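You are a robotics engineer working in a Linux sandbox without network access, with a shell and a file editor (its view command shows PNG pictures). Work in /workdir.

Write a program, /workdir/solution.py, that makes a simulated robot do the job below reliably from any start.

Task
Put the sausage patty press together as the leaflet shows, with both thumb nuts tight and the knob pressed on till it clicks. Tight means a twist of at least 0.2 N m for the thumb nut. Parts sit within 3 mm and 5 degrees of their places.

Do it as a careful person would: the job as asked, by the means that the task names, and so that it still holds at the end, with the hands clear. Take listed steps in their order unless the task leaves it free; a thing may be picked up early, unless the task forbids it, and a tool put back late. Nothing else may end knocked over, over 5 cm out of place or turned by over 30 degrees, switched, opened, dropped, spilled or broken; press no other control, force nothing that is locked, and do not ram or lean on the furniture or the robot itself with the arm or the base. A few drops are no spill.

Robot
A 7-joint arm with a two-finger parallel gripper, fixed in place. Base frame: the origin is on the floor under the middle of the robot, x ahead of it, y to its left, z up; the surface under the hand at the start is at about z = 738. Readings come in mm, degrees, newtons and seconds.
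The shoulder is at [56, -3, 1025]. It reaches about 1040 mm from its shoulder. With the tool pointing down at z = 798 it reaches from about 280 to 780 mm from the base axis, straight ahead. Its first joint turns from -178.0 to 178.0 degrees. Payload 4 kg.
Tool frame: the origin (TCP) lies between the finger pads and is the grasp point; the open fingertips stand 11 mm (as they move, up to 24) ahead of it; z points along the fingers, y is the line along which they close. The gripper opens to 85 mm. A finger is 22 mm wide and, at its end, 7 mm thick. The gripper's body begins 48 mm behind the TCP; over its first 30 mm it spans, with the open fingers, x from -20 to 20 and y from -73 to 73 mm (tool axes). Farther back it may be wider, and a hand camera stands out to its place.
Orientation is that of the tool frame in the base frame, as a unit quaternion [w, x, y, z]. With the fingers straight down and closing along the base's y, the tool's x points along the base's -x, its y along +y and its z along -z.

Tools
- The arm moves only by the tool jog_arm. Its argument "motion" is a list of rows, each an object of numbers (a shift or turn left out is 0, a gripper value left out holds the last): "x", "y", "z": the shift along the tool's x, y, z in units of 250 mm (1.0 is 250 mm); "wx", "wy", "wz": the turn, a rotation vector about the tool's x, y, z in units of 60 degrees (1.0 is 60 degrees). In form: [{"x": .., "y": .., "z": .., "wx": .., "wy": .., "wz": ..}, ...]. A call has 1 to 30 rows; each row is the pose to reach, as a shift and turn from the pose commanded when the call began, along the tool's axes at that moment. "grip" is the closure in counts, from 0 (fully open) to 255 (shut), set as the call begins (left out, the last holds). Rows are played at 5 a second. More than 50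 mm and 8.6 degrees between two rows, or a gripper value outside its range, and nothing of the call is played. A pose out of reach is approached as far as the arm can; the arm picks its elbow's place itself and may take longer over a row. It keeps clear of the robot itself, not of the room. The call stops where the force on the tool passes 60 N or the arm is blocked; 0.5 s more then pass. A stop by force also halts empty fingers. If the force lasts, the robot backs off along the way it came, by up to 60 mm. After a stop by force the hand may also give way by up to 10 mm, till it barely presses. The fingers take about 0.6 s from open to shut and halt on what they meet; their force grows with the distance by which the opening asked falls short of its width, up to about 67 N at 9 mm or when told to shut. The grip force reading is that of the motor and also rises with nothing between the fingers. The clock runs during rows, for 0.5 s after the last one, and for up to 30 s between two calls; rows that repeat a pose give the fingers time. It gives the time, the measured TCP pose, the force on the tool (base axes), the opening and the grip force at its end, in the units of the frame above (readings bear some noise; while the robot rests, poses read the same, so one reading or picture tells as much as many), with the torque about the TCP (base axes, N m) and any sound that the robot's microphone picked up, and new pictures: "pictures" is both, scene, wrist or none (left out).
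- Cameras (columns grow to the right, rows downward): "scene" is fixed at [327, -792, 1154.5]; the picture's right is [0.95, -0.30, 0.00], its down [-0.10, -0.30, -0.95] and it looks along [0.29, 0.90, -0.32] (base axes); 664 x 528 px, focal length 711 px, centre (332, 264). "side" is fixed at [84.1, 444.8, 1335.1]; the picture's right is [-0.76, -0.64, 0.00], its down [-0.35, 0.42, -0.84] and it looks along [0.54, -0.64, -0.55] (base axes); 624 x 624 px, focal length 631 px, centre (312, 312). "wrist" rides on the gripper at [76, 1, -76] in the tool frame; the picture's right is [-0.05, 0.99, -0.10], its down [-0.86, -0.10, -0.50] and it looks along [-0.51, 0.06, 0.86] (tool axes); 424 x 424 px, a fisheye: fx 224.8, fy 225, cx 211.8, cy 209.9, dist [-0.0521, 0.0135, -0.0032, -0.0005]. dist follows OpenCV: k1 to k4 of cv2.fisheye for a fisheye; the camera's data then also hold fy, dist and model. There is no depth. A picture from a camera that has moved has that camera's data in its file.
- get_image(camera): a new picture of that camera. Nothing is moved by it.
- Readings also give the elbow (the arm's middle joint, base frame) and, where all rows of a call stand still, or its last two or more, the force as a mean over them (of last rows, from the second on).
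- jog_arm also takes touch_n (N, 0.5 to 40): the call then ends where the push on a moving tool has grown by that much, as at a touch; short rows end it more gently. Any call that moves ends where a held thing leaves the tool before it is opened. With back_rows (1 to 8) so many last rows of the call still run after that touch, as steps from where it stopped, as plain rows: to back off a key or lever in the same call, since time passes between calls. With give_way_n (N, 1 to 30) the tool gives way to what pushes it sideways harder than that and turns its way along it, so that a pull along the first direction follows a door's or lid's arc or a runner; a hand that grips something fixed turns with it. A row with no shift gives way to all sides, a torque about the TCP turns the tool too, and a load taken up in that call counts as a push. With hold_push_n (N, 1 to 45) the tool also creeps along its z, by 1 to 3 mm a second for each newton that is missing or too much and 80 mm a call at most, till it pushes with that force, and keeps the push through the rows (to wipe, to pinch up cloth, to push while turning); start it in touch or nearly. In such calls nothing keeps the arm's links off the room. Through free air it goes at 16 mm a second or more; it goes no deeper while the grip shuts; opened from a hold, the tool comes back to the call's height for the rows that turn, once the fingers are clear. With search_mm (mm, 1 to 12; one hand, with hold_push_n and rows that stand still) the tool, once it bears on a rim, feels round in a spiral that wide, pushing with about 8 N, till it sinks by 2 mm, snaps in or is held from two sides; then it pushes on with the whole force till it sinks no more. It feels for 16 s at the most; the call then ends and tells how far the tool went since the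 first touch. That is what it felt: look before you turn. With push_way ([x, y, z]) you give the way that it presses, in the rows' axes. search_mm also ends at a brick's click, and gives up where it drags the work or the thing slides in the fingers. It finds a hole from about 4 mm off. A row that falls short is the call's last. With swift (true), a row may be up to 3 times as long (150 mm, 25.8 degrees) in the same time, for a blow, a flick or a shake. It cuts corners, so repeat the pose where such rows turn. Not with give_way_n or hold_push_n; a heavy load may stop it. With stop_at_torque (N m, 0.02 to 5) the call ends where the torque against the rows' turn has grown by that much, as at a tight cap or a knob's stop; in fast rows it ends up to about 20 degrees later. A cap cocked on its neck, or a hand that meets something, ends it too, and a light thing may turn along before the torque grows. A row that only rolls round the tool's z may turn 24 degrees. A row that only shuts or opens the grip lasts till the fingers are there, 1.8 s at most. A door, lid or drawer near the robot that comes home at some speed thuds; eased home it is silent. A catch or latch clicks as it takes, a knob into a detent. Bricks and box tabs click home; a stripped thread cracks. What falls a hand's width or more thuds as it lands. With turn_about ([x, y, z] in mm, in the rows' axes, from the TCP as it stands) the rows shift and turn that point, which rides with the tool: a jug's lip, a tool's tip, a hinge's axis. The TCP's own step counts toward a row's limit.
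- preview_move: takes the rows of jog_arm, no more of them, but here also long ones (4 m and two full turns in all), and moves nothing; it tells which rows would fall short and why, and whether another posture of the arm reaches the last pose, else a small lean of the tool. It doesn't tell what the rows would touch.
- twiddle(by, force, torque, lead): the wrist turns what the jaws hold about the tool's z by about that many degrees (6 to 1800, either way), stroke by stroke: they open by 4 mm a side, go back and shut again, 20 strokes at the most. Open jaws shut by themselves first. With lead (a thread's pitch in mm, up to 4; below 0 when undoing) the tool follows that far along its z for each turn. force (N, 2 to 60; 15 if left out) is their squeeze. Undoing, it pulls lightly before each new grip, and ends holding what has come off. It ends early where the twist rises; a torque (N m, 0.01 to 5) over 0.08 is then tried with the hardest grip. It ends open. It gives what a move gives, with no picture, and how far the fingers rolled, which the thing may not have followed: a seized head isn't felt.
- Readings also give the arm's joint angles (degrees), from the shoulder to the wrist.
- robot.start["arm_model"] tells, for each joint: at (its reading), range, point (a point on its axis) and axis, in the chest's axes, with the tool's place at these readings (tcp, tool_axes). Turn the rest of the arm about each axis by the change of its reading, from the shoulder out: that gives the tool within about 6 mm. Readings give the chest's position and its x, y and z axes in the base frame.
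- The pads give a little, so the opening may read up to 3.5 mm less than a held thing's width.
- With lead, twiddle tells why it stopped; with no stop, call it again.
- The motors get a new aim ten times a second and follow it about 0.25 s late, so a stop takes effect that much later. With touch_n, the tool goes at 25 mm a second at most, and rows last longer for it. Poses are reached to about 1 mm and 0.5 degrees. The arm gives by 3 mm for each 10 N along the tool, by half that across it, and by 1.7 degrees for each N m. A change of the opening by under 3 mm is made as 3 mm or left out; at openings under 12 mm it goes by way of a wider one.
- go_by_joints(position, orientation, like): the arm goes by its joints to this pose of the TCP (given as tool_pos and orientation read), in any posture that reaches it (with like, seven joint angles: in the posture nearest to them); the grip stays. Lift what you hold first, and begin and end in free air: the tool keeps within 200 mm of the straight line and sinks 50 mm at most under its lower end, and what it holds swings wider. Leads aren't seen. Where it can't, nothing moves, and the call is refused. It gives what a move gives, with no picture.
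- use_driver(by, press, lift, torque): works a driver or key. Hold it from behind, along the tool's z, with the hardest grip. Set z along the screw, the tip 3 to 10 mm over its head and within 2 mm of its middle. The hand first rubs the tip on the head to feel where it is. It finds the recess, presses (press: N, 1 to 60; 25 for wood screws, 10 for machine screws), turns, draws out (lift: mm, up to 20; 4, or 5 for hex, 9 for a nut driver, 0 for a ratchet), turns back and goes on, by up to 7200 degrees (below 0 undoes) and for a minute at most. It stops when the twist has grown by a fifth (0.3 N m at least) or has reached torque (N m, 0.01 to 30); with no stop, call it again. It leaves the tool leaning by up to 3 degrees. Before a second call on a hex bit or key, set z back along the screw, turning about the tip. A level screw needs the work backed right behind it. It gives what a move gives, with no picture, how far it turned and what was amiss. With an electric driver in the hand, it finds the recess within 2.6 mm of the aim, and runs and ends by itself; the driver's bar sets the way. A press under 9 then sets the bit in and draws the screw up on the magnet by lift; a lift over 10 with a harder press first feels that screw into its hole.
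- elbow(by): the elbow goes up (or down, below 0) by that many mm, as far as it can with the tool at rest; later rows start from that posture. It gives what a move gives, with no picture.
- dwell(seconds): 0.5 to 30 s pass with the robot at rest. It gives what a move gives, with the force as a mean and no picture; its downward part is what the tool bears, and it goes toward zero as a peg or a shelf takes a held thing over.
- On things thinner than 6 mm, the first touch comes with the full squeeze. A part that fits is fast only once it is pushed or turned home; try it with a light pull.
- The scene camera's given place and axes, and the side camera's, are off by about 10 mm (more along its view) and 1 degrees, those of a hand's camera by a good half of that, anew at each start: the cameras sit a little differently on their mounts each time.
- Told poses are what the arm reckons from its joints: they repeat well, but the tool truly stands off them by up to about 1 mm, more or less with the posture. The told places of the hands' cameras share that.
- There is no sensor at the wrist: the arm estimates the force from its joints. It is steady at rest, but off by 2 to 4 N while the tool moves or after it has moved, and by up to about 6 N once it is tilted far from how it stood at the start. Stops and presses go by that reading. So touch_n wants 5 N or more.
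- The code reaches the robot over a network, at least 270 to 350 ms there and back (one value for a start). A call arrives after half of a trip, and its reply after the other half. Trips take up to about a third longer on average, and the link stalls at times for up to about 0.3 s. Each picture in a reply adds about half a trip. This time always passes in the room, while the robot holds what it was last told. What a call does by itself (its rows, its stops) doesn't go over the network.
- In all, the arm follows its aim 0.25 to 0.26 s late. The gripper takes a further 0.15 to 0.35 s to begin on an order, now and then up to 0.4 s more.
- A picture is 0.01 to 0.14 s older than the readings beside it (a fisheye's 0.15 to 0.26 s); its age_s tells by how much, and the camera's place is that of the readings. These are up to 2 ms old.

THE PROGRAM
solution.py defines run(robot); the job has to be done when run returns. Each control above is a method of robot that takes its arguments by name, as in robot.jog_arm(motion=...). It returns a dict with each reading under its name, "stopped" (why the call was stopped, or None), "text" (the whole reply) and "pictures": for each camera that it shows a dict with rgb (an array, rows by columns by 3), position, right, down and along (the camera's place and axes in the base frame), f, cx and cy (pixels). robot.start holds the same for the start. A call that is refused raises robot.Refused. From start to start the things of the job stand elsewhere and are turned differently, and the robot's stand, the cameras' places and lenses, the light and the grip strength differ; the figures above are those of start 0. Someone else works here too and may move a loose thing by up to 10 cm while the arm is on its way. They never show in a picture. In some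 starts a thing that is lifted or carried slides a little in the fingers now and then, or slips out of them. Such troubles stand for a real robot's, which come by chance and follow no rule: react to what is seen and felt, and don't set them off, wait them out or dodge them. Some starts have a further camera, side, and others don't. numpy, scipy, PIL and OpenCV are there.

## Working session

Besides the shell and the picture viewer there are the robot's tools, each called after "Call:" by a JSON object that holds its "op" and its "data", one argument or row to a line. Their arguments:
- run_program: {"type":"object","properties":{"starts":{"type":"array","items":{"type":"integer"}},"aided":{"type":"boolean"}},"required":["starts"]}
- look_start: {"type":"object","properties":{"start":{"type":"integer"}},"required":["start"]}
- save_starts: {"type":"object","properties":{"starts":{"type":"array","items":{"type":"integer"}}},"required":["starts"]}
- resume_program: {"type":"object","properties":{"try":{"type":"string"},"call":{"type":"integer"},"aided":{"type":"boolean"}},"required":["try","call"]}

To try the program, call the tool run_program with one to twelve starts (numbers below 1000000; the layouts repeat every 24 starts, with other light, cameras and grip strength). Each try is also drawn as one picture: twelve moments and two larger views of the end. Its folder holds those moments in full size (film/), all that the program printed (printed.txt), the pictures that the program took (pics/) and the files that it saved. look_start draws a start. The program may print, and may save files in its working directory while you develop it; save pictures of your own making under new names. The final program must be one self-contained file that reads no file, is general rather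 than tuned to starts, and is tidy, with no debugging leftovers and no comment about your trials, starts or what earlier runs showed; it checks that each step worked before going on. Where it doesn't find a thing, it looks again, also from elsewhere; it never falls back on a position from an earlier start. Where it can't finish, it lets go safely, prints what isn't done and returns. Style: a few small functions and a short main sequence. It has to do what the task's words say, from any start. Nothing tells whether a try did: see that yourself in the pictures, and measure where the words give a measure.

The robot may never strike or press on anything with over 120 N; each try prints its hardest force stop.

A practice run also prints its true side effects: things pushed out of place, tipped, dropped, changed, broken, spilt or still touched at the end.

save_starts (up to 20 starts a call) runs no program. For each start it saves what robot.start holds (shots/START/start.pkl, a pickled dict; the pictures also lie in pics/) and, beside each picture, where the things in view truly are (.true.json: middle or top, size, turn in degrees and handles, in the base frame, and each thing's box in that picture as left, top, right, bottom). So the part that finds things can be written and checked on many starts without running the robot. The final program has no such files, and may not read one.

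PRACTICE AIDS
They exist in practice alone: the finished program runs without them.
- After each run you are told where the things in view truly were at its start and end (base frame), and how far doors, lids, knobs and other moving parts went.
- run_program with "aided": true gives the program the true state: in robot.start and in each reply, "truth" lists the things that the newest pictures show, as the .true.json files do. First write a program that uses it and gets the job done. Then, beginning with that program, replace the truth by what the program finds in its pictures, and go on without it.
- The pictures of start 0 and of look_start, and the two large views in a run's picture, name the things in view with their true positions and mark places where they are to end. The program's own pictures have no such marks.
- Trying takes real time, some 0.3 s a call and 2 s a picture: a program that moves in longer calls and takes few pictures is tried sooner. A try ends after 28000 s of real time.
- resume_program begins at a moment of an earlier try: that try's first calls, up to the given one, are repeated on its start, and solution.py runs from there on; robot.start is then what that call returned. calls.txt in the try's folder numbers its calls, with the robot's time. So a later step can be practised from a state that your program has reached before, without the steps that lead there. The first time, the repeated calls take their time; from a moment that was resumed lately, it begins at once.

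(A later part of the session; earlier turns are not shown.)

View /workdir/runs/002_start1/pics/000_scene.png

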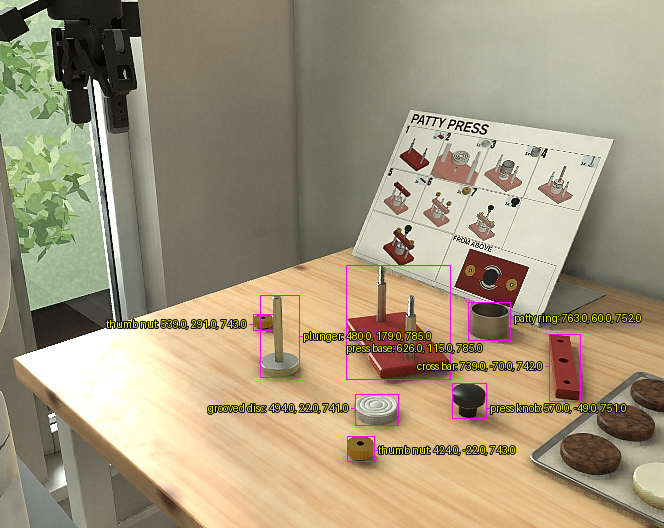

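View /workdir/runs/002_start1/pics/000_side.png

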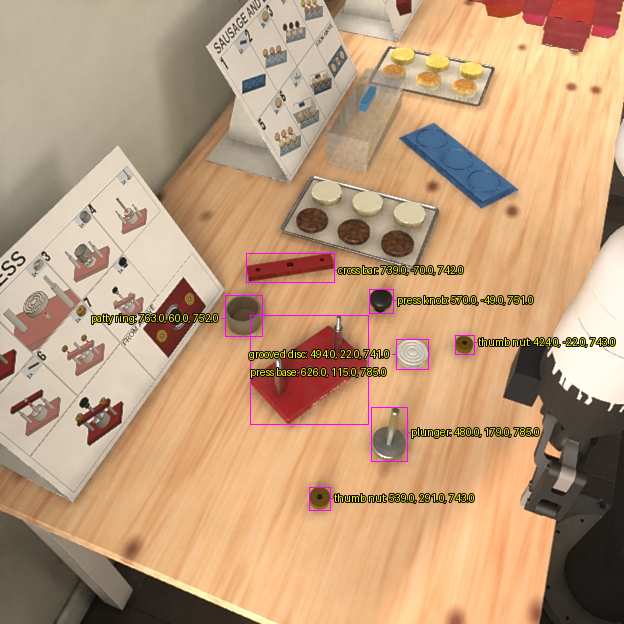

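```bash
cd /workdir; mkdir -p dev; cat > dev/tab.py <<'E'
import json,glob,pickle,numpy as np,cv2
S=sorted(int(s.split('/')[1]) for s in glob.glob('shots/*'))
for s in S:
    d=pickle.load(open(f'shots/{s}/start.pkl','rb'))
    T={}
    for c in d['pictures']:
        for t in json.load(open(f'shots/{s}/pics/000_{c}.true.json'))['things']:
            T[(t['name'],tuple(t['centre']))]=t
    w=d['pictures']['wrist']
    print('==',s,d['tool_pos'],d['orientation'],list(d['pictures']),d['pictures']['scene']['position'],w['rgb'].shape,w['f'],np.round(w['position']-d['tool_pos']),w['along'])
    for k,t in sorted(T.items()):
        if t['name'] in('sausage patty','biscuit bottom'):continue
        print('   ',t['name'],t['centre'],t['size'],t['yaw'],t['tilt'],t['foot_top_z'])
for c in ['scene','side','wrist']:
  for k in range(2):
    ims=[cv2.resize(pickle.load(open(f'shots/{s}/start.pkl','rb'))['pictures'][c]['rgb'],(498,396) if c=='scene' else (440,440),interpolation=cv2.INTER_AREA) for s in range(12*k,12*k+12)]
    cv2.imwrite(f'dev/m_{c}{k}.png',np.vstack([np.hstack(ims[i*4:i*4+4]) for i in range(3)])[...,::-1])
E
python3 dev/tab.py
```

```text
== 0 [319.0, -311.3, 1050.0] [0.0, 0.0, 1.0, 0.0] ['scene', 'wrist', 'side'] [ 327.  -792.  1154.5] (424, 424, 3) 224.8 [-77.   1.  76.] [ 0.5096  0.0555 -0.8586]
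    cross bar [695.0, -231.0, 745.0] [153.0, 27.0, 13.0] 3.0 0 [738.0, 752.0]
    grooved disc [713.0, 87.0, 745.0] [50.0, 50.0, 12.0] 108.0 0 [738.0, 751.0]
    patty ring [731.0, -54.0, 755.0] [57.0, 57.0, 34.0] -10.0 0 [738.0, 773.0]
    plunger [526.0, 171.0, 790.0] [50.0, 50.0, 103.0] 13.0 0 [738.0, 841.0]
    press base [533.0, 10.0, 790.0] [162.0, 96.0, 103.0] -160.0 0 [738.0, 841.0]
    press knob [632.0, -111.0, 755.0] [38.0, 38.0, 33.0] -117.0 0 [738.0, 772.0]
    thumb nut [431.0, -124.0, 746.0] [29.0, 29.0, 15.0] -105.0 0 [738.0, 754.0]
    thumb nut [565.0, -123.0, 746.0] [29.0, 29.0, 15.0] -166.0 0 [738.0, 754.0]
== 1 [331.6, 296.0, 1056.8] [0.0, 0.0, 1.0, 0.0] ['scene', 'wrist', 'side'] [   7.4 -440.8 1168.6] (424, 424, 3) 230.6 [-77.  -1.  79.] [ 0.5011 -0.0141 -0.8653]
    cross bar [739.0, -70.0, 742.0] [148.0, 26.0, 13.0] 34.0 0 [735.0, 748.0]
    grooved disc [494.0, 22.0, 741.0] [48.0, 48.0, 12.0] 36.0 0 [735.0, 747.0]
    patty ring [763.0, 60.0, 752.0] [55.0, 55.0, 33.0] 3.0 0 [735.0, 768.0]
    plunger [480.0, 179.0, 785.0] [48.0, 48.0, 100.0] -21.0 0 [735.0, 835.0]
    press base [626.0, 115.0, 785.0] [157.0, 92.0, 100.0] -117.0 0 [735.0, 835.0]
    press knob [570.0, -49.0, 751.0] [37.0, 37.0, 32.0] 103.0 0 [735.0, 768.0]
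    thumb nut [424.0, -22.0, 743.0] [28.0, 28.0, 15.0] -177.0 0 [735.0, 750.0]
    thumb nut [539.0, 291.0, 743.0] [28.0, 28.0, 15.0] -86.0 0 [735.0, 750.0]
== 2 [437.0, -133.6, 1072.4] [0.0, -0.001, 1.0, 0.0] ['scene', 'wrist', 'side'] [ -61.3 -360.2 1207.8] (424, 424, 3) 215.5 [-77.  -3.  74.] [ 0.4745  0.0291 -0.8798]
    cross bar [732.0, 50.0, 749.0] [153.0, 27.0, 13.0] -37.0 0 [742.0, 756.0]
    grooved disc [804.0, 323.0, 749.0] [50.0, 50.0, 12.0] -54.0 0 [742.0, 755.0]
    patty ring [577.0, 14.0, 760.0] [57.0, 57.0, 34.0] 128.0 0 [742.0, 777.0]
    plunger [691.0, 373.0, 794.0] [50.0, 50.0, 103.0] -56.0 0 [742.0, 845.0]
    press base [610.0, 183.0, 794.0] [162.0, 95.0, 103.0] 8.0 0 [742.0, 845.0]
    press knob [480.0, 285.0, 759.0] [38.0, 38.0, 33.0] -150.0 0 [742.0, 776.0]
    small sheet pan [721.0, -148.0, 746.0] [162.0, 251.0, 8.0] -91.0 0 [742.0, 750.0]
    thumb nut [471.0, -6.0, 750.0] [29.0, 29.0, 15.0] -131.0 0 [742.0, 758.0]
    thumb nut [604.0, 348.0, 750.0] [29.0, 29.0, 15.0] -88.0 0 [742.0, 758.0]
== 3 [443.0, 124.7, 1067.6] [-0.002, 0.0, 1.0, 0.001] ['scene', 'wrist', 'side'] [  32.6 -719.5 1113.4] (424, 424, 3) 235.9 [-84.   1.  75.] [ 0.423  -0.0572 -0.9044]
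    cross bar [726.0, -164.0, 747.0] [151.0, 26.0, 13.0] -121.0 0 [740.0, 754.0]
    grooved disc [478.0, -286.0, 747.0] [49.0, 49.0, 12.0] -68.0 0 [740.0, 753.0]
    patty ring [747.0, 56.0, 757.0] [57.0, 57.0, 34.0] 122.0 0 [740.0, 774.0]
    plunger [582.0, 82.0, 791.0] [49.0, 49.0, 102.0] 169.0 0 [740.0, 842.0]
    press base [585.0, -101.0, 791.0] [161.0, 94.0, 102.0] -119.0 0 [740.0, 842.0]
    press knob [629.0, -257.0, 757.0] [38.0, 38.0, 33.0] 66.0 0 [740.0, 773.0]
    thumb nut [447.0, -108.0, 748.0] [28.0, 28.0, 15.0] -23.0 0 [740.0, 756.0]
    thumb nut [465.0, 143.0, 748.0] [28.0, 28.0, 15.0] 18.0 0 [740.0, 756.0]
== 4 [434.2, -145.5, 1063.3] [0.0, 0.0, 1.0, 0.0] ['scene', 'wrist', 'side'] [  33.4 -462.1 1231.8] (424, 424, 3) 242.5 [-78.  -6.  76.] [ 0.4519 -0.0174 -0.892 ]
    cross bar [758.0, 197.0, 748.0] [158.0, 28.0, 14.0] 97.0 0 [741.0, 755.0]
    freezer tray [542.0, -343.0, 748.0] [246.0, 92.0, 14.0] -59.0 0 [741.0, 755.0]
    grooved disc [575.0, 478.0, 748.0] [52.0, 52.0, 13.0] 31.0 0 [741.0, 754.0]
    patty ring [478.0, 303.0, 759.0] [59.0, 59.0, 36.0] -142.0 0 [741.0, 777.0]
    plunger [693.0, 444.0, 794.0] [52.0, 52.0, 107.0] -146.0 0 [741.0, 848.0]
    press base [585.0, 282.0, 794.0] [168.0, 99.0, 107.0] -85.0 0 [741.0, 848.0]
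    press knob [449.0, 118.0, 758.0] [39.0, 39.0, 35.0] -69.0 0 [741.0, 776.0]
    small sheet pan [658.0, -88.0, 745.0] [165.0, 260.0, 8.0] -90.0 0 [741.0, 749.0]
    thumb nut [467.0, 212.0, 749.0] [30.0, 30.0, 16.0] -94.0 0 [741.0, 757.0]
    thumb nut [643.0, 26.0, 749.0] [30.0, 30.0, 16.0] -24.0 0 [741.0, 757.0]
== 5 [411.6, 106.3, 1060.1] [0.0, 0.0, 1.0, 0.0] ['scene', 'wrist', 'side'] [ 206.5 -841.1 1262.7] (424, 424, 3) 226.3 [-83.  -1.  78.] [ 0.4724  0.0445 -0.8803]
    cross bar [660.0, 362.0, 744.0] [156.0, 27.0, 14.0] -88.0 0 [737.0, 751.0]
    grooved disc [544.0, 121.0, 744.0] [51.0, 51.0, 13.0] 46.0 0 [737.0, 750.0]
    patty ring [535.0, 52.0, 755.0] [59.0, 59.0, 35.0] 157.0 0 [738.0, 773.0]
    plunger [579.0, 459.0, 790.0] [51.0, 51.0, 106.0] 13.0 0 [737.0, 843.0]
    press base [528.0, 304.0, 790.0] [166.0, 98.0, 106.0] 167.0 0 [737.0, 843.0]
    press knob [665.0, 92.0, 755.0] [39.0, 39.0, 34.0] -54.0 0 [737.0, 772.0]
    thumb nut [654.0, 221.0, 745.0] [29.0, 29.0, 16.0] 175.0 0 [737.0, 753.0]
    thumb nut [760.0, -27.0, 745.0] [29.0, 29.0, 16.0] -126.0 0 [737.0, 753.0]
== 6 [460.0, 1.8, 1074.7] [0.001, 0.0, 1.0, 0.0] ['scene', 'wrist', 'side'] [ 110.1 -507.6 1179.5] (424, 424, 3) 221.9 [-77.  -0.  73.] [ 0.3554  0.0292 -0.9342]
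    cross bar [660.0, 49.0, 756.0] [152.0, 27.0, 13.0] -39.0 0 [750.0, 763.0]
    grooved disc [777.0, 29.0, 756.0] [50.0, 50.0, 12.0] 64.0 0 [750.0, 762.0]
    patty ring [522.0, -105.0, 767.0] [57.0, 57.0, 34.0] 111.0 0 [750.0, 784.0]
    plunger [660.0, 370.0, 801.0] [50.0, 50.0, 103.0] 23.0 0 [750.0, 852.0]
    press base [658.0, 270.0, 801.0] [161.0, 95.0, 103.0] 157.0 0 [750.0, 852.0]
    press knob [491.0, 311.0, 766.0] [38.0, 38.0, 33.0] -14.0 0 [750.0, 783.0]
    thumb nut [537.0, 116.0, 757.0] [28.0, 28.0, 15.0] -2.0 0 [750.0, 765.0]
    thumb nut [559.0, 428.0, 757.0] [28.0, 28.0, 15.0] -100.0 0 [750.0, 765.0]
== 7 [216.2, 364.8, 1030.0] [0.0, 0.001, 1.0, 0.0] ['scene', 'wrist', 'side'] [ 364.6 -483.2 1175.4] (424, 424, 3) 231.6 [-78.   1.  75.] [ 0.3633 -0.0551 -0.93  ]
    cross bar [472.0, 148.0, 752.0] [154.0, 27.0, 13.0] -105.0 0 [745.0, 758.0]
    grooved disc [670.0, 60.0, 751.0] [50.0, 50.0, 13.0] -112.0 0 [745.0, 757.0]
    patty ring [735.0, 101.0, 762.0] [58.0, 58.0, 35.0] -119.0 0 [745.0, 779.0]
    plunger [729.0, 404.0, 797.0] [50.0, 50.0, 104.0] -163.0 0 [745.0, 849.0]
    press base [552.0, 323.0, 797.0] [164.0, 96.0, 104.0] 45.0 0 [745.0, 849.0]
    press knob [506.0, 518.0, 762.0] [38.0, 38.0, 34.0] 85.0 0 [745.0, 778.0]
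    thumb nut [690.0, 170.0, 753.0] [29.0, 29.0, 15.0] 148.0 0 [745.0, 760.0]
    thumb nut [783.0, 248.0, 753.0] [29.0, 29.0, 15.0] -105.0 0 [745.0, 760.0]
== 8 [470.1, 237.6, 1064.2] [0.0, 0.0, 1.0, 0.0] ['scene', 'wrist', 'side'] [  -7.7 -645.4 1242.3] (424, 424, 3) 231.8 [-82.   6.  75.] [ 0.4589 -0.0505 -0.887 ]
    cross bar [679.0, 380.0, 754.0] [148.0, 26.0, 13.0] -100.0 0 [747.0, 760.0]
    grooved disc [748.0, 144.0, 754.0] [49.0, 49.0, 12.0] -155.0 0 [747.0, 760.0]
    patty ring [486.0, 330.0, 764.0] [56.0, 56.0, 33.0] -125.0 0 [748.0, 781.0]
    plunger [490.0, 537.0, 798.0] [49.0, 49.0, 100.0] -11.0 0 [747.0, 848.0]
    press base [623.0, 203.0, 798.0] [158.0, 93.0, 100.0] -89.0 0 [748.0, 848.0]
    press knob [595.0, 545.0, 764.0] [37.0, 37.0, 32.0] 90.0 0 [748.0, 780.0]
    thumb nut [497.0, 190.0, 755.0] [28.0, 28.0, 15.0] 7.0 0 [747.0, 762.0]
    thumb nut [568.0, 457.0, 755.0] [28.0, 28.0, 15.0] -169.0 0 [747.0, 762.0]
== 9 [470.7, 83.4, 1097.4] [0.001, 0.001, 1.0, -0.001] ['scene', 'wrist', 'side'] [ 394.6 -502.3 1147.5] (424, 424, 3) 237.6 [-80.  -3.  78.] [ 0.4658  0.019  -0.8847]
    cross bar [782.0, 60.0, 750.0] [148.0, 26.0, 13.0] 123.0 0 [744.0, 757.0]
    grooved disc [528.0, 385.0, 750.0] [48.0, 48.0, 12.0] 121.0 0 [744.0, 756.0]
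    patty ring [616.0, 81.0, 761.0] [55.0, 55.0, 33.0] 87.0 0 [744.0, 777.0]
    plunger [636.0, 388.0, 794.0] [48.0, 48.0, 100.0] -134.0 0 [744.0, 844.0]
    press base [623.0, 188.0, 794.0] [157.0, 92.0, 100.0] 152.0 0 [744.0, 844.0]
    press knob [776.0, 251.0, 760.0] [37.0, 37.0, 32.0] -53.0 0 [744.0, 776.0]
    thumb nut [695.0, 40.0, 751.0] [28.0, 28.0, 15.0] -135.0 0 [744.0, 759.0]
    thumb nut [748.0, 3.0, 751.0] [28.0, 28.0, 15.0] -43.0 0 [744.0, 759.0]
== 10 [358.4, 294.2, 1015.5] [-0.001, -0.002, 1.0, -0.001] ['scene', 'wrist', 'side'] [ -86.1  810.5 1230.9] (424, 424, 3) 227.5 [-79.  -3.  77.] [ 0.4887 -0.0315 -0.8719]
    cross bar [671.0, 527.0, 741.0] [151.0, 26.0, 13.0] 104.0 0 [735.0, 748.0]
    grooved disc [532.0, 559.0, 741.0] [50.0, 50.0, 12.0] 75.0 0 [735.0, 747.0]
    patty ring [455.0, 286.0, 752.0] [57.0, 57.0, 34.0] -69.0 0 [735.0, 769.0]
    plunger [409.0, 521.0, 786.0] [50.0, 50.0, 102.0] 78.0 0 [735.0, 837.0]
    press base [654.0, 353.0, 786.0] [161.0, 94.0, 102.0] 170.0 0 [735.0, 837.0]
    press knob [640.0, 179.0, 751.0] [38.0, 38.0, 33.0] 16.0 0 [735.0, 768.0]
    thumb nut [572.0, 104.0, 742.0] [28.0, 28.0, 15.0] -82.0 0 [735.0, 750.0]
    thumb nut [716.0, 197.0, 742.0] [28.0, 28.0, 15.0] -159.0 0 [735.0, 750.0]
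== 11 [476.9, -91.4, 1026.5] [0.001, -0.001, 1.0, -0.001] ['scene', 'wrist', 'side'] [ 340.1 -591.8 1115.3] (424, 424, 3) 238.0 [-82.   3.  74.] [ 0.4372 -0.0314 -0.8988]
    cross bar [717.0, 45.0, 750.0] [148.0, 26.0, 13.0] 128.0 0 [744.0, 757.0]
    freezer tray [565.0, -403.0, 751.0] [246.0, 92.0, 14.0] -93.0 0 [744.0, 758.0]
    grooved disc [624.0, 333.0, 750.0] [48.0, 48.0, 12.0] 13.0 0 [744.0, 756.0]
    patty ring [712.0, 209.0, 760.0] [55.0, 55.0, 33.0] 155.0 0 [744.0, 777.0]
    plunger [733.0, 481.0, 794.0] [48.0, 48.0, 100.0] 120.0 0 [744.0, 844.0]
    press base [452.0, 352.0, 794.0] [157.0, 92.0, 100.0] -22.0 0 [744.0, 844.0]
    press knob [564.0, 236.0, 760.0] [37.0, 37.0, 32.0] -19.0 0 [744.0, 776.0]
    small sheet pan [671.0, -131.0, 748.0] [170.0, 256.0, 8.0] -87.0 0 [744.0, 752.0]
    thumb nut [496.0, -32.0, 751.0] [28.0, 28.0, 15.0] -71.0 0 [744.0, 759.0]
    thumb nut [635.0, 461.0, 751.0] [28.0, 28.0, 15.0] -115.0 0 [744.0, 759.0]
== 12 [450.7, 90.9, 1078.1] [0.0, 0.0, 1.0, 0.0] ['scene', 'wrist', 'side'] [  11.6 -797.1 1184.8] (424, 424, 3) 232.8 [-83.  -3.  74.] [ 0.422  -0.024  -0.9063]
    cross bar [712.0, -23.0, 745.0] [156.0, 27.0, 14.0] -72.0 0 [738.0, 752.0]
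    grooved disc [640.0, 110.0, 745.0] [51.0, 51.0, 13.0] -113.0 0 [738.0, 751.0]
    patty ring [712.0, 162.0, 756.0] [58.0, 58.0, 35.0] 79.0 0 [738.0, 774.0]
    plunger [501.0, 132.0, 791.0] [51.0, 51.0, 105.0] 2.0 0 [738.0, 844.0]
    press base [560.0, -13.0, 791.0] [166.0, 97.0, 105.0] -172.0 0 [738.0, 844.0]
    press knob [691.0, 240.0, 756.0] [39.0, 39.0, 34.0] -48.0 0 [738.0, 773.0]
    thumb nut [564.0, 224.0, 746.0] [29.0, 29.0, 16.0] 148.0 0 [738.0, 754.0]
    thumb nut [626.0, 375.0, 746.0] [29.0, 29.0, 16.0] 155.0 0 [738.0, 754.0]
== 13 [426.0, -337.6, 986.0] [0.0, 0.0, 1.0, -0.001] ['scene', 'wrist', 'side'] [  35.9 -683.4 1048.9] (424, 424, 3) 231.4 [-78.   0.  75.] [ 0.4179 -0.0339 -0.9079]
    cross bar [674.0, 94.0, 739.0] [155.0, 27.0, 14.0] -168.0 0 [732.0, 746.0]
    freezer tray [565.0, -466.0, 739.0] [248.0, 93.0, 14.0] -43.0 0 [732.0, 746.0]
    grooved disc [552.0, 193.0, 738.0] [51.0, 51.0, 13.0] -45.0 0 [732.0, 745.0]
    patty ring [752.0, -15.0, 749.0] [58.0, 58.0, 35.0] -87.0 0 [732.0, 767.0]
    plunger [583.0, 331.0, 784.0] [51.0, 51.0, 105.0] -142.0 0 [732.0, 837.0]
    press base [490.0, -12.0, 784.0] [165.0, 97.0, 105.0] -53.0 0 [732.0, 837.0]
    press knob [749.0, 248.0, 749.0] [39.0, 39.0, 34.0] -7.0 0 [732.0, 766.0]
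    small sheet pan [633.0, -208.0, 736.0] [162.0, 260.0, 8.0] -70.0 0 [732.0, 740.0]
    thumb nut [635.0, 225.0, 740.0] [29.0, 29.0, 16.0] 62.0 0 [732.0, 748.0]
    thumb nut [696.0, 308.0, 740.0] [29.0, 29.0, 16.0] -61.0 0 [732.0, 748.0]
    tray cover [756.0, -422.0, 777.0] [240.0, 85.0, 90.0] -80.0 0 [732.0, 822.0]
== 14 [473.8, 266.0, 1021.8] [0.0, 0.0, 1.0, 0.0] ['scene', 'wrist', 'side'] [ -96.6  680.4 1135.1] (424, 424, 3) 221.1 [-81.  -4.  80.] [ 0.4912 -0.0083 -0.871 ]
    cross bar [465.0, 106.0, 751.0] [160.0, 28.0, 14.0] 61.0 0 [745.0, 758.0]
    grooved disc [750.0, 80.0, 751.0] [52.0, 52.0, 13.0] -87.0 0 [744.0, 757.0]
    patty ring [496.0, -59.0, 762.0] [60.0, 60.0, 36.0] -93.0 0 [744.0, 780.0]
    plunger [576.0, 347.0, 798.0] [52.0, 52.0, 108.0] -154.0 0 [744.0, 852.0]
    press base [691.0, 215.0, 798.0] [170.0, 100.0, 108.0] -8.0 0 [745.0, 852.0]
    press knob [684.0, 434.0, 762.0] [40.0, 40.0, 35.0] 34.0 0 [744.0, 779.0]
    thumb nut [566.0, 188.0, 752.0] [30.0, 30.0, 16.0] 95.0 0 [745.0, 760.0]
    thumb nut [607.0, 432.0, 752.0] [30.0, 30.0, 16.0] 174.0 0 [745.0, 760.0]
== 15 [259.5, 391.3, 1080.1] [0.0, 0.0, 1.0, 0.001] ['scene', 'wrist', 'side'] [  17.1 -440.8 1115.1] (424, 424, 3) 214.0 [-81.   3.  78.] [ 0.3721 -0.0501 -0.9268]
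    cross bar [712.0, 309.0, 748.0] [151.0, 26.0, 13.0] -91.0 0 [741.0, 755.0]
    grooved disc [455.0, 350.0, 748.0] [49.0, 49.0, 12.0] 89.0 0 [741.0, 754.0]
    patty ring [604.0, 366.0, 758.0] [57.0, 57.0, 34.0] -83.0 0 [741.0, 775.0]
    plunger [465.0, 492.0, 792.0] [49.0, 49.0, 102.0] -109.0 0 [741.0, 843.0]
    press base [546.0, 141.0, 792.0] [161.0, 94.0, 102.0] 159.0 0 [741.0, 843.0]
    press knob [711.0, 116.0, 758.0] [38.0, 38.0, 33.0] 11.0 0 [741.0, 774.0]
    thumb nut [380.0, 30.0, 749.0] [28.0, 28.0, 15.0] -54.0 0 [741.0, 757.0]
    thumb nut [630.0, 458.0, 749.0] [28.0, 28.0, 15.0] 79.0 0 [741.0, 757.0]
== 16 [413.3, 201.6, 1093.6] [0.001, -0.001, 1.0, 0.0] ['scene', 'wrist', 'side'] [ -126.5 -1060.7  1381.7] (424, 424, 3) 222.0 [-83.   0.  76.] [ 0.3956  0.0337 -0.9178]
    cross bar [759.0, -300.0, 751.0] [151.0, 26.0, 13.0] 119.0 0 [745.0, 758.0]
    grooved disc [592.0, -409.0, 751.0] [49.0, 49.0, 12.0] -76.0 0 [745.0, 757.0]
    patty ring [738.0, -2.0, 762.0] [57.0, 57.0, 34.0] 138.0 0 [745.0, 779.0]
    plunger [735.0, -153.0, 795.0] [49.0, 49.0, 102.0] -70.0 0 [745.0, 846.0]
    press base [638.0, -178.0, 795.0] [160.0, 94.0, 102.0] -86.0 0 [745.0, 846.0]
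    press knob [576.0, -327.0, 761.0] [38.0, 38.0, 33.0] -161.0 0 [745.0, 778.0]
    thumb nut [480.0, -431.0, 752.0] [28.0, 28.0, 15.0] -25.0 0 [745.0, 760.0]
    thumb nut [530.0, -110.0, 752.0] [28.0, 28.0, 15.0] 72.0 0 [745.0, 760.0]
== 17 [490.5, -233.6, 1000.1] [0.0, 0.0, 1.0, 0.0] ['scene', 'wrist', 'side'] [  -8.7 -559.8 1250.6] (424, 424, 3) 220.0 [-77.  -0.  73.] [ 0.4886 -0.0488 -0.8711]
    cross bar [639.0, 84.0, 740.0] [148.0, 26.0, 13.0] 0.0 0 [733.0, 746.0]
    freezer tray [600.0, -400.0, 741.0] [265.0, 99.0, 15.0] -85.0 0 [733.0, 748.0]
    grooved disc [819.0, 85.0, 739.0] [48.0, 48.0, 12.0] 72.0 0 [733.0, 745.0]
    patty ring [472.0, 79.0, 750.0] [55.0, 55.0, 33.0] 99.0 0 [733.0, 767.0]
    plunger [768.0, 282.0, 783.0] [48.0, 48.0, 100.0] 13.0 0 [733.0, 833.0]
    press base [636.0, 249.0, 783.0] [157.0, 92.0, 100.0] -99.0 0 [733.0, 833.0]
    press knob [450.0, 298.0, 750.0] [37.0, 37.0, 32.0] -62.0 0 [733.0, 766.0]
    small sheet pan [679.0, -109.0, 737.0] [159.0, 250.0, 7.0] -99.0 0 [733.0, 741.0]
    thumb nut [544.0, 266.0, 741.0] [28.0, 28.0, 15.0] -90.0 0 [733.0, 748.0]
    thumb nut [738.0, 201.0, 741.0] [28.0, 28.0, 15.0] 94.0 0 [733.0, 748.0]
    tray cover [775.0, -365.0, 781.0] [256.0, 90.0, 96.0] -95.0 0 [733.0, 829.0]
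== 18 [440.2, -132.0, 1091.6] [-0.001, -0.001, 1.0, 0.0] ['scene', 'wrist', 'side'] [ -45.1 -411.2 1116.7] (424, 424, 3) 244.2 [-80.   3.  75.] [ 0.4468 -0.0009 -0.8947]
    cross bar [715.0, 191.0, 755.0] [155.0, 27.0, 14.0] -77.0 0 [748.0, 762.0]
    grooved disc [659.0, 400.0, 754.0] [51.0, 51.0, 13.0] 120.0 0 [748.0, 761.0]
    patty ring [490.0, 365.0, 765.0] [58.0, 58.0, 35.0] 179.0 0 [748.0, 783.0]
    plunger [723.0, 541.0, 800.0] [51.0, 51.0, 105.0] -4.0 0 [748.0, 853.0]
    press base [603.0, 271.0, 800.0] [165.0, 97.0, 105.0] -104.0 0 [748.0, 853.0]
    press knob [470.0, 189.0, 765.0] [39.0, 39.0, 34.0] 47.0 0 [748.0, 782.0]
    small sheet pan [649.0, -48.0, 752.0] [159.0, 247.0, 8.0] -107.0 0 [748.0, 756.0]
    thumb nut [504.0, 90.0, 756.0] [29.0, 29.0, 16.0] -171.0 0 [748.0, 764.0]
    thumb nut [591.0, 405.0, 756.0] [29.0, 29.0, 16.0] -5.0 0 [748.0, 764.0]
== 19 [454.8, 67.5, 1036.9] [0.0, 0.001, 1.0, 0.0] ['scene', 'wrist', 'side'] [ 778.9 -663.1 1102.8] (424, 424, 3) 248.8 [-83.  -2.  79.] [ 0.4787  0.0446 -0.8769]
    cross bar [759.0, 269.0, 755.0] [158.0, 28.0, 14.0] 141.0 0 [748.0, 762.0]
    grooved disc [520.0, 276.0, 755.0] [52.0, 52.0, 13.0] 24.0 0 [748.0, 761.0]
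    patty ring [692.0, 156.0, 766.0] [59.0, 59.0, 35.0] -173.0 0 [748.0, 784.0]
    plunger [628.0, 305.0, 802.0] [52.0, 52.0, 106.0] -74.0 0 [748.0, 855.0]
    press base [561.0, 145.0, 802.0] [167.0, 98.0, 106.0] 131.0 0 [748.0, 855.0]
    press knob [783.0, -27.0, 766.0] [39.0, 39.0, 34.0] -49.0 0 [748.0, 783.0]
    thumb nut [739.0, 88.0, 756.0] [30.0, 30.0, 16.0] -176.0 0 [748.0, 764.0]
    thumb nut [757.0, 48.0, 756.0] [30.0, 30.0, 16.0] -96.0 0 [748.0, 764.0]
== 20 [314.2, 289.4, 1072.9] [-0.001, -0.001, 1.0, 0.0] ['scene', 'wrist', 'side'] [ -18.5 -398.2 1086.3] (424, 424, 3) 242.5 [-81.  -4.  78.] [ 0.4257  0.0031 -0.9049]
    cross bar [737.0, 91.0, 738.0] [160.0, 28.0, 14.0] -108.0 0 [731.0, 745.0]
    grooved disc [746.0, 261.0, 738.0] [52.0, 52.0, 13.0] 31.0 0 [732.0, 744.0]
    patty ring [732.0, -110.0, 749.0] [60.0, 60.0, 36.0] 176.0 0 [731.0, 767.0]
    plunger [646.0, 303.0, 785.0] [52.0, 52.0, 108.0] 15.0 0 [731.0, 839.0]
    press base [538.0, 133.0, 785.0] [170.0, 100.0, 108.0] 149.0 0 [732.0, 839.0]
    press knob [655.0, -77.0, 749.0] [40.0, 40.0, 35.0] -119.0 0 [731.0, 766.0]
    thumb nut [545.0, 14.0, 739.0] [30.0, 30.0, 16.0] 38.0 0 [732.0, 747.0]
    thumb nut [568.0, 241.0, 739.0] [30.0, 30.0, 16.0] 175.0 0 [732.0, 747.0]
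== 21 [525.4, -138.9, 1029.8] [0.0, 0.0, 1.0, 0.0] ['scene', 'wrist', 'side'] [  16.7 -489.4 1137.8] (424, 424, 3) 225.4 [-79.   1.  76.] [ 0.3665  0.0372 -0.9297]
    cross bar [672.0, 413.0, 740.0] [160.0, 28.0, 14.0] 51.0 0 [733.0, 747.0]
    freezer tray [578.0, -390.0, 740.0] [261.0, 97.0, 15.0] -83.0 0 [733.0, 748.0]
    grooved disc [581.0, 68.0, 739.0] [52.0, 52.0, 13.0] 70.0 0 [733.0, 746.0]
    patty ring [649.0, 263.0, 751.0] [60.0, 60.0, 36.0] 115.0 0 [733.0, 769.0]
    plunger [767.0, 244.0, 787.0] [52.0, 52.0, 108.0] -175.0 0 [733.0, 841.0]
    press base [442.0, 368.0, 787.0] [170.0, 100.0, 108.0] -97.0 0 [733.0, 841.0]
    press knob [533.0, 219.0, 750.0] [40.0, 40.0, 35.0] 29.0 0 [733.0, 768.0]
    small sheet pan [650.0, -124.0, 737.0] [170.0, 253.0, 7.0] -109.0 0 [733.0, 740.0]
    thumb nut [621.0, 140.0, 741.0] [30.0, 30.0, 16.0] -41.0 0 [733.0, 749.0]
    thumb nut [641.0, 196.0, 741.0] [30.0, 30.0, 16.0] 119.0 0 [733.0, 749.0]
== 22 [459.2, -19.6, 1024.4] [0.0, 0.0, 1.0, 0.0] ['scene', 'wrist', 'side'] [ 212.3 -479.6 1149.9] (424, 424, 3) 243.0 [-78.   1.  75.] [ 0.4972  0.0279 -0.8672]
    cross bar [717.0, 178.0, 743.0] [160.0, 28.0, 14.0] -82.0 0 [737.0, 750.0]
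    grooved disc [506.0, 387.0, 743.0] [52.0, 52.0, 13.0] -99.0 0 [737.0, 749.0]
    patty ring [710.0, 23.0, 754.0] [60.0, 60.0, 36.0] 54.0 0 [736.0, 772.0]
    plunger [729.0, 381.0, 790.0] [52.0, 52.0, 108.0] 39.0 0 [736.0, 844.0]
    press base [520.0, 100.0, 790.0] [170.0, 100.0, 108.0] 113.0 0 [737.0, 844.0]
    press knob [527.0, 304.0, 754.0] [40.0, 40.0, 35.0] 158.0 0 [736.0, 771.0]
    small sheet pan [685.0, -148.0, 740.0] [161.0, 256.0, 8.0] -91.0 0 [736.0, 744.0]
    thumb nut [773.0, 37.0, 744.0] [30.0, 30.0, 16.0] -31.0 0 [737.0, 752.0]
    thumb nut [783.0, 117.0, 744.0] [30.0, 30.0, 16.0] 172.0 0 [737.0, 752.0]
== 23 [466.0, -280.2, 1026.8] [0.001, 0.0, 1.0, 0.0] ['scene', 'wrist', 'side'] [  308.7 -1079.8  1160. ] (424, 424, 3) 245.3 [-76.  -3.  75.] [ 0.5094 -0.0123 -0.8605]
    cross bar [736.0, 110.0, 756.0] [154.0, 27.0, 13.0] 71.0 0 [749.0, 762.0]
    freezer tray [594.0, -418.0, 756.0] [248.0, 93.0, 14.0] -124.0 0 [749.0, 763.0]
    grooved disc [483.0, 24.0, 755.0] [50.0, 50.0, 13.0] -108.0 0 [749.0, 761.0]
    patty ring [673.0, 284.0, 766.0] [58.0, 58.0, 35.0] 1.0 0 [749.0, 784.0]
    plunger [472.0, 329.0, 801.0] [50.0, 50.0, 104.0] 66.0 0 [749.0, 853.0]
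    press base [523.0, 157.0, 801.0] [164.0, 96.0, 104.0] 59.0 0 [749.0, 853.0]
    press knob [663.0, -48.0, 766.0] [39.0, 39.0, 34.0] -87.0 0 [749.0, 783.0]
    small sheet pan [695.0, -167.0, 753.0] [168.0, 247.0, 8.0] -84.0 0 [749.0, 757.0]
    thumb nut [544.0, -25.0, 757.0] [29.0, 29.0, 15.0] 42.0 0 [749.0, 764.0]
    thumb nut [546.0, 376.0, 757.0] [29.0, 29.0, 15.0] 113.0 0 [749.0, 764.0]
    tray cover [761.0, -421.0, 794.0] [240.0, 85.0, 90.0] -104.0 0 [749.0, 839.0]
== 24 [462.3, 115.8, 1067.3] [0.0, 0.0, 1.0, -0.001] ['scene', 'wrist', 'side'] [ 329.  -756.9 1063. ] (424, 424, 3) 237.9 [-85.   5.  77.] [ 0.5018 -0.0169 -0.8648]
    cross bar [695.0, -231.0, 745.0] [153.0, 27.0, 13.0] 3.0 0 [738.0, 752.0]
    grooved disc [713.0, 87.0, 745.0] [50.0, 50.0, 12.0] 108.0 0 [738.0, 751.0]
    patty ring [731.0, -54.0, 755.0] [57.0, 57.0, 34.0] -10.0 0 [738.0, 773.0]
    plunger [526.0, 171.0, 790.0] [50.0, 50.0, 103.0] 13.0 0 [738.0, 841.0]
    press base [533.0, 10.0, 790.0] [162.0, 96.0, 103.0] -160.0 0 [738.0, 841.0]
    press knob [632.0, -111.0, 755.0] [38.0, 38.0, 33.0] -117.0 0 [738.0, 772.0]
    thumb nut [431.0, -124.0, 746.0] [29.0, 29.0, 15.0] -105.0 0 [738.0, 754.0]
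    thumb nut [565.0, -123.0, 746.0] [29.0, 29.0, 15.0] -166.0 0 [738.0, 754.0]
== 25 [516.6, 130.8, 992.9] [0.0, 0.0, 1.0, 0.0] ['scene', 'wrist', 'side'] [ -42.6 -425.7 1062.5] (424, 424, 3) 227.6 [-83.   3.  75.] [ 0.4429  0.0149 -0.8965]
    cross bar [739.0, -70.0, 742.0] [148.0, 26.0, 13.0] 34.0 0 [735.0, 748.0]
    grooved disc [494.0, 22.0, 741.0] [48.0, 48.0, 12.0] 36.0 0 [735.0, 747.0]
    leaflet [922.0, 212.0, 862.0] [401.0, 184.0, 253.0] -93.0 0 [735.0, 988.0]
    patty ring [763.0, 60.0, 752.0] [55.0, 55.0, 33.0] 3.0 0 [735.0, 768.0]
    plunger [480.0, 179.0, 785.0] [48.0, 48.0, 100.0] -21.0 0 [735.0, 835.0]
    press base [626.0, 115.0, 785.0] [157.0, 92.0, 100.0] -117.0 0 [735.0, 835.0]
    press knob [570.0, -49.0, 751.0] [37.0, 37.0, 32.0] 103.0 0 [735.0, 768.0]
    thumb nut [424.0, -22.0, 743.0] [28.0, 28.0, 15.0] -177.0 0 [735.0, 750.0]
    thumb nut [539.0, 291.0, 743.0] [28.0, 28.0, 15.0] -86.0 0 [735.0, 750.0]
== 26 [462.1, 3.9, 1030.3] [0.001, 0.001, 1.0, 0.001] ['scene', 'wrist', 'side'] [ 321.7 -534.9 1232.8] (424, 424, 3) 250.4 [-79.   5.  77.] [ 0.3892 -0.0263 -0.9207]
    cross bar [732.0, 50.0, 749.0] [153.0, 27.0, 13.0] -37.0 0 [742.0, 756.0]
    grooved disc [804.0, 323.0, 749.0] [50.0, 50.0, 12.0] -54.0 0 [742.0, 755.0]
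    patty ring [577.0, 14.0, 760.0] [57.0, 57.0, 34.0] 128.0 0 [742.0, 777.0]
    plunger [691.0, 373.0, 794.0] [50.0, 50.0, 103.0] -56.0 0 [742.0, 845.0]
    press base [610.0, 183.0, 794.0] [162.0, 95.0, 103.0] 8.0 0 [742.0, 845.0]
    press knob [480.0, 285.0, 759.0] [38.0, 38.0, 33.0] -150.0 0 [742.0, 776.0]
    small sheet pan [721.0, -148.0, 746.0] [162.0, 251.0, 8.0] -91.0 0 [742.0, 750.0]
    thumb nut [471.0, -6.0, 750.0] [29.0, 29.0, 15.0] -131.0 0 [742.0, 758.0]
    thumb nut [604.0, 348.0, 750.0] [29.0, 29.0, 15.0] -88.0 0 [742.0, 758.0]
== 27 [305.2, -295.0, 1012.6] [0.0, 0.0, 1.0, 0.001] ['scene', 'wrist', 'side'] [ 140.7 -778.2 1143. ] (424, 424, 3) 215.7 [-80.  -1.  79.] [ 0.478  -0.0111 -0.8783]
    cross bar [726.0, -164.0, 747.0] [151.0, 26.0, 13.0] -121.0 0 [740.0, 754.0]
    grooved disc [478.0, -286.0, 747.0] [49.0, 49.0, 12.0] -68.0 0 [740.0, 753.0]
    patty ring [747.0, 56.0, 757.0] [57.0, 57.0, 34.0] 122.0 0 [740.0, 774.0]
    plunger [582.0, 82.0, 791.0] [49.0, 49.0, 102.0] 169.0 0 [740.0, 842.0]
    press base [585.0, -101.0, 791.0] [161.0, 94.0, 102.0] -119.0 0 [740.0, 842.0]
    press knob [629.0, -257.0, 757.0] [38.0, 38.0, 33.0] 66.0 0 [740.0, 773.0]
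    small sheet pan [641.0, -398.0, 744.0] [161.0, 257.0, 8.0] -108.0 0 [740.0, 748.0]
    thumb nut [447.0, -108.0, 748.0] [28.0, 28.0, 15.0] -23.0 0 [740.0, 756.0]
    thumb nut [465.0, 143.0, 748.0] [28.0, 28.0, 15.0] 18.0 0 [740.0, 756.0]
== 48 [403.4, 221.2, 1091.3] [0.001, -0.001, 1.0, 0.0] ['scene', 'wrist', 'side'] [ 407.4 -750.6 1151.2] (424, 424, 3) 244.5 [-84.  -4.  74.] [ 0.4208 -0.0539 -0.9056]
    cross bar [695.0, -231.0, 745.0] [153.0, 27.0, 13.0] 3.0 0 [738.0, 752.0]
    grooved disc [713.0, 87.0, 745.0] [50.0, 50.0, 12.0] 108.0 0 [738.0, 751.0]
    patty ring [731.0, -54.0, 755.0] [57.0, 57.0, 34.0] -10.0 0 [738.0, 773.0]
    plunger [526.0, 171.0, 790.0] [50.0, 50.0, 103.0] 13.0 0 [738.0, 841.0]
    press base [533.0, 10.0, 790.0] [162.0, 96.0, 103.0] -160.0 0 [738.0, 841.0]
    press knob [632.0, -111.0, 755.0] [38.0, 38.0, 33.0] -117.0 0 [738.0, 772.0]
    thumb nut [431.0, -124.0, 746.0] [29.0, 29.0, 15.0] -105.0 0 [738.0, 754.0]
    thumb nut [565.0, -123.0, 746.0] [29.0, 29.0, 15.0] -166.0 0 [738.0, 754.0]
== 49 [484.9, 245.2, 1031.0] [0.0, 0.0, 1.0, 0.0] ['scene', 'wrist', 'side'] [ -38.7 -436.8 1033.8] (424, 424, 3) 240.5 [-86.  -1.  79.] [ 0.4496  0.0059 -0.8932]
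    cross bar [739.0, -70.0, 742.0] [148.0, 26.0, 13.0] 34.0 0 [735.0, 748.0]
    grooved disc [494.0, 22.0, 741.0] [48.0, 48.0, 12.0] 36.0 0 [735.0, 747.0]
    patty ring [763.0, 60.0, 752.0] [55.0, 55.0, 33.0] 3.0 0 [735.0, 768.0]
    plunger [480.0, 179.0, 785.0] [48.0, 48.0, 100.0] -21.0 0 [735.0, 835.0]
    press base [626.0, 115.0, 785.0] [157.0, 92.0, 100.0] -117.0 0 [735.0, 835.0]
    press knob [570.0, -49.0, 751.0] [37.0, 37.0, 32.0] 103.0 0 [735.0, 768.0]
    thumb nut [424.0, -22.0, 743.0] [28.0, 28.0, 15.0] -177.0 0 [735.0, 750.0]
    thumb nut [539.0, 291.0, 743.0] [28.0, 28.0, 15.0] -86.0 0 [735.0, 750.0]
== 100 [460.0, -11.1, 1052.3] [0.001, 0.001, 1.0, 0.0] ['scene', 'wrist', 'side'] [ 254.8 -492.  1179.4] (424, 424, 3) 238.0 [-80.  -3.  75.] [ 0.3916 -0.0246 -0.9198]
    cross bar [758.0, 197.0, 748.0] [158.0, 28.0, 14.0] 97.0 0 [741.0, 755.0]
    grooved disc [575.0, 478.0, 748.0] [52.0, 52.0, 13.0] 31.0 0 [741.0, 754.0]
    patty ring [478.0, 303.0, 759.0] [59.0, 59.0, 36.0] -142.0 0 [741.0, 777.0]
    plunger [694.0, 444.0, 794.0] [52.0, 52.0, 107.0] -146.0 0 [741.0, 848.0]
    press base [585.0, 282.0, 794.0] [168.0, 99.0, 107.0] -85.0 0 [741.0, 848.0]
    press knob [449.0, 118.0, 758.0] [39.0, 39.0, 35.0] -69.0 0 [741.0, 776.0]
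    small sheet pan [658.0, -88.0, 745.0] [165.0, 260.0, 8.0] -90.0 0 [741.0, 749.0]
    thumb nut [467.0, 212.0, 749.0] [30.0, 30.0, 16.0] -94.0 0 [741.0, 757.0]
    thumb nut [643.0, 25.0, 749.0] [30.0, 30.0, 16.0] -24.0 0 [741.0, 757.0]
== 101 [351.7, 270.0, 1013.1] [0.0, 0.0, 1.0, 0.0] ['scene', 'wrist', 'side'] [ 332.9 -528.  1165. ] (424, 424, 3) 223.3 [-79.   1.  79.] [ 0.4806  0.0118 -0.8769]
    cross bar [660.0, 362.0, 744.0] [156.0, 27.0, 14.0] -88.0 0 [737.0, 751.0]
    grooved disc [544.0, 121.0, 744.0] [51.0, 51.0, 13.0] 46.0 0 [737.0, 750.0]
    patty ring [535.0, 52.0, 755.0] [59.0, 59.0, 35.0] 157.0 0 [738.0, 773.0]
    plunger [579.0, 459.0, 790.0] [51.0, 51.0, 106.0] 13.0 0 [737.0, 843.0]
    press base [528.0, 304.0, 790.0] [166.0, 98.0, 106.0] 167.0 0 [737.0, 843.0]
    press knob [665.0, 92.0, 755.0] [39.0, 39.0, 34.0] -54.0 0 [737.0, 772.0]
    thumb nut [654.0, 221.0, 745.0] [29.0, 29.0, 16.0] 175.0 0 [737.0, 753.0]
    thumb nut [760.0, -27.0, 745.0] [29.0, 29.0, 16.0] -126.0 0 [737.0, 753.0]
== 102 [416.0, -195.7, 1086.2] [-0.002, 0.0, 1.0, 0.0] ['scene', 'wrist', 'side'] [ 329.4 -648.9 1093.9] (424, 424, 3) 245.4 [-78.  -3.  73.] [ 0.4427  0.0225 -0.8963]
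    cross bar [660.0, 49.0, 756.0] [152.0, 27.0, 13.0] -39.0 0 [750.0, 763.0]
    grooved disc [777.0, 29.0, 756.0] [50.0, 50.0, 12.0] 64.0 0 [750.0, 762.0]
    patty ring [522.0, -105.0, 767.0] [57.0, 57.0, 34.0] 111.0 0 [750.0, 784.0]
    plunger [660.0, 370.0, 801.0] [50.0, 50.0, 103.0] 23.0 0 [750.0, 852.0]
    press base [658.0, 270.0, 801.0] [161.0, 95.0, 103.0] 157.0 0 [750.0, 852.0]
    press knob [491.0, 311.0, 766.0] [38.0, 38.0, 33.0] -14.0 0 [750.0, 783.0]
    thumb nut [537.0, 116.0, 757.0] [28.0, 28.0, 15.0] -2.0 0 [750.0, 765.0]
    thumb nut [559.0, 428.0, 757.0] [28.0, 28.0, 15.0] -100.0 0 [750.0, 765.0]
== 103 [540.8, -53.3, 995.8] [0.0, 0.001, 1.0, 0.0] ['scene', 'wrist', 'side'] [  30.7 -333.8 1169. ] (424, 424, 3) 230.6 [-85.   6.  76.] [ 0.3975 -0.0498 -0.9162]
    cross bar [472.0, 148.0, 752.0] [154.0, 27.0, 13.0] -105.0 0 [745.0, 758.0]
    grooved disc [670.0, 60.0, 751.0] [50.0, 50.0, 13.0] -112.0 0 [745.0, 757.0]
    patty ring [735.0, 101.0, 762.0] [58.0, 58.0, 35.0] -119.0 0 [745.0, 779.0]
    plunger [729.0, 404.0, 797.0] [50.0, 50.0, 104.0] -163.0 0 [745.0, 849.0]
    press base [552.0, 323.0, 797.0] [164.0, 96.0, 104.0] 45.0 0 [745.0, 849.0]
    press knob [506.0, 518.0, 762.0] [38.0, 38.0, 34.0] 85.0 0 [745.0, 778.0]
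    small sheet pan [650.0, -89.0, 749.0] [160.0, 259.0, 8.0] -97.0 0 [745.0, 753.0]
    thumb nut [690.0, 170.0, 753.0] [29.0, 29.0, 15.0] 148.0 0 [745.0, 760.0]
    thumb nut [783.0, 248.0, 753.0] [29.0, 29.0, 15.0] -105.0 0 [745.0, 760.0]
    tray cover [685.0, -368.0, 791.0] [250.0, 88.0, 93.0] -91.0 0 [745.0, 838.0]
```

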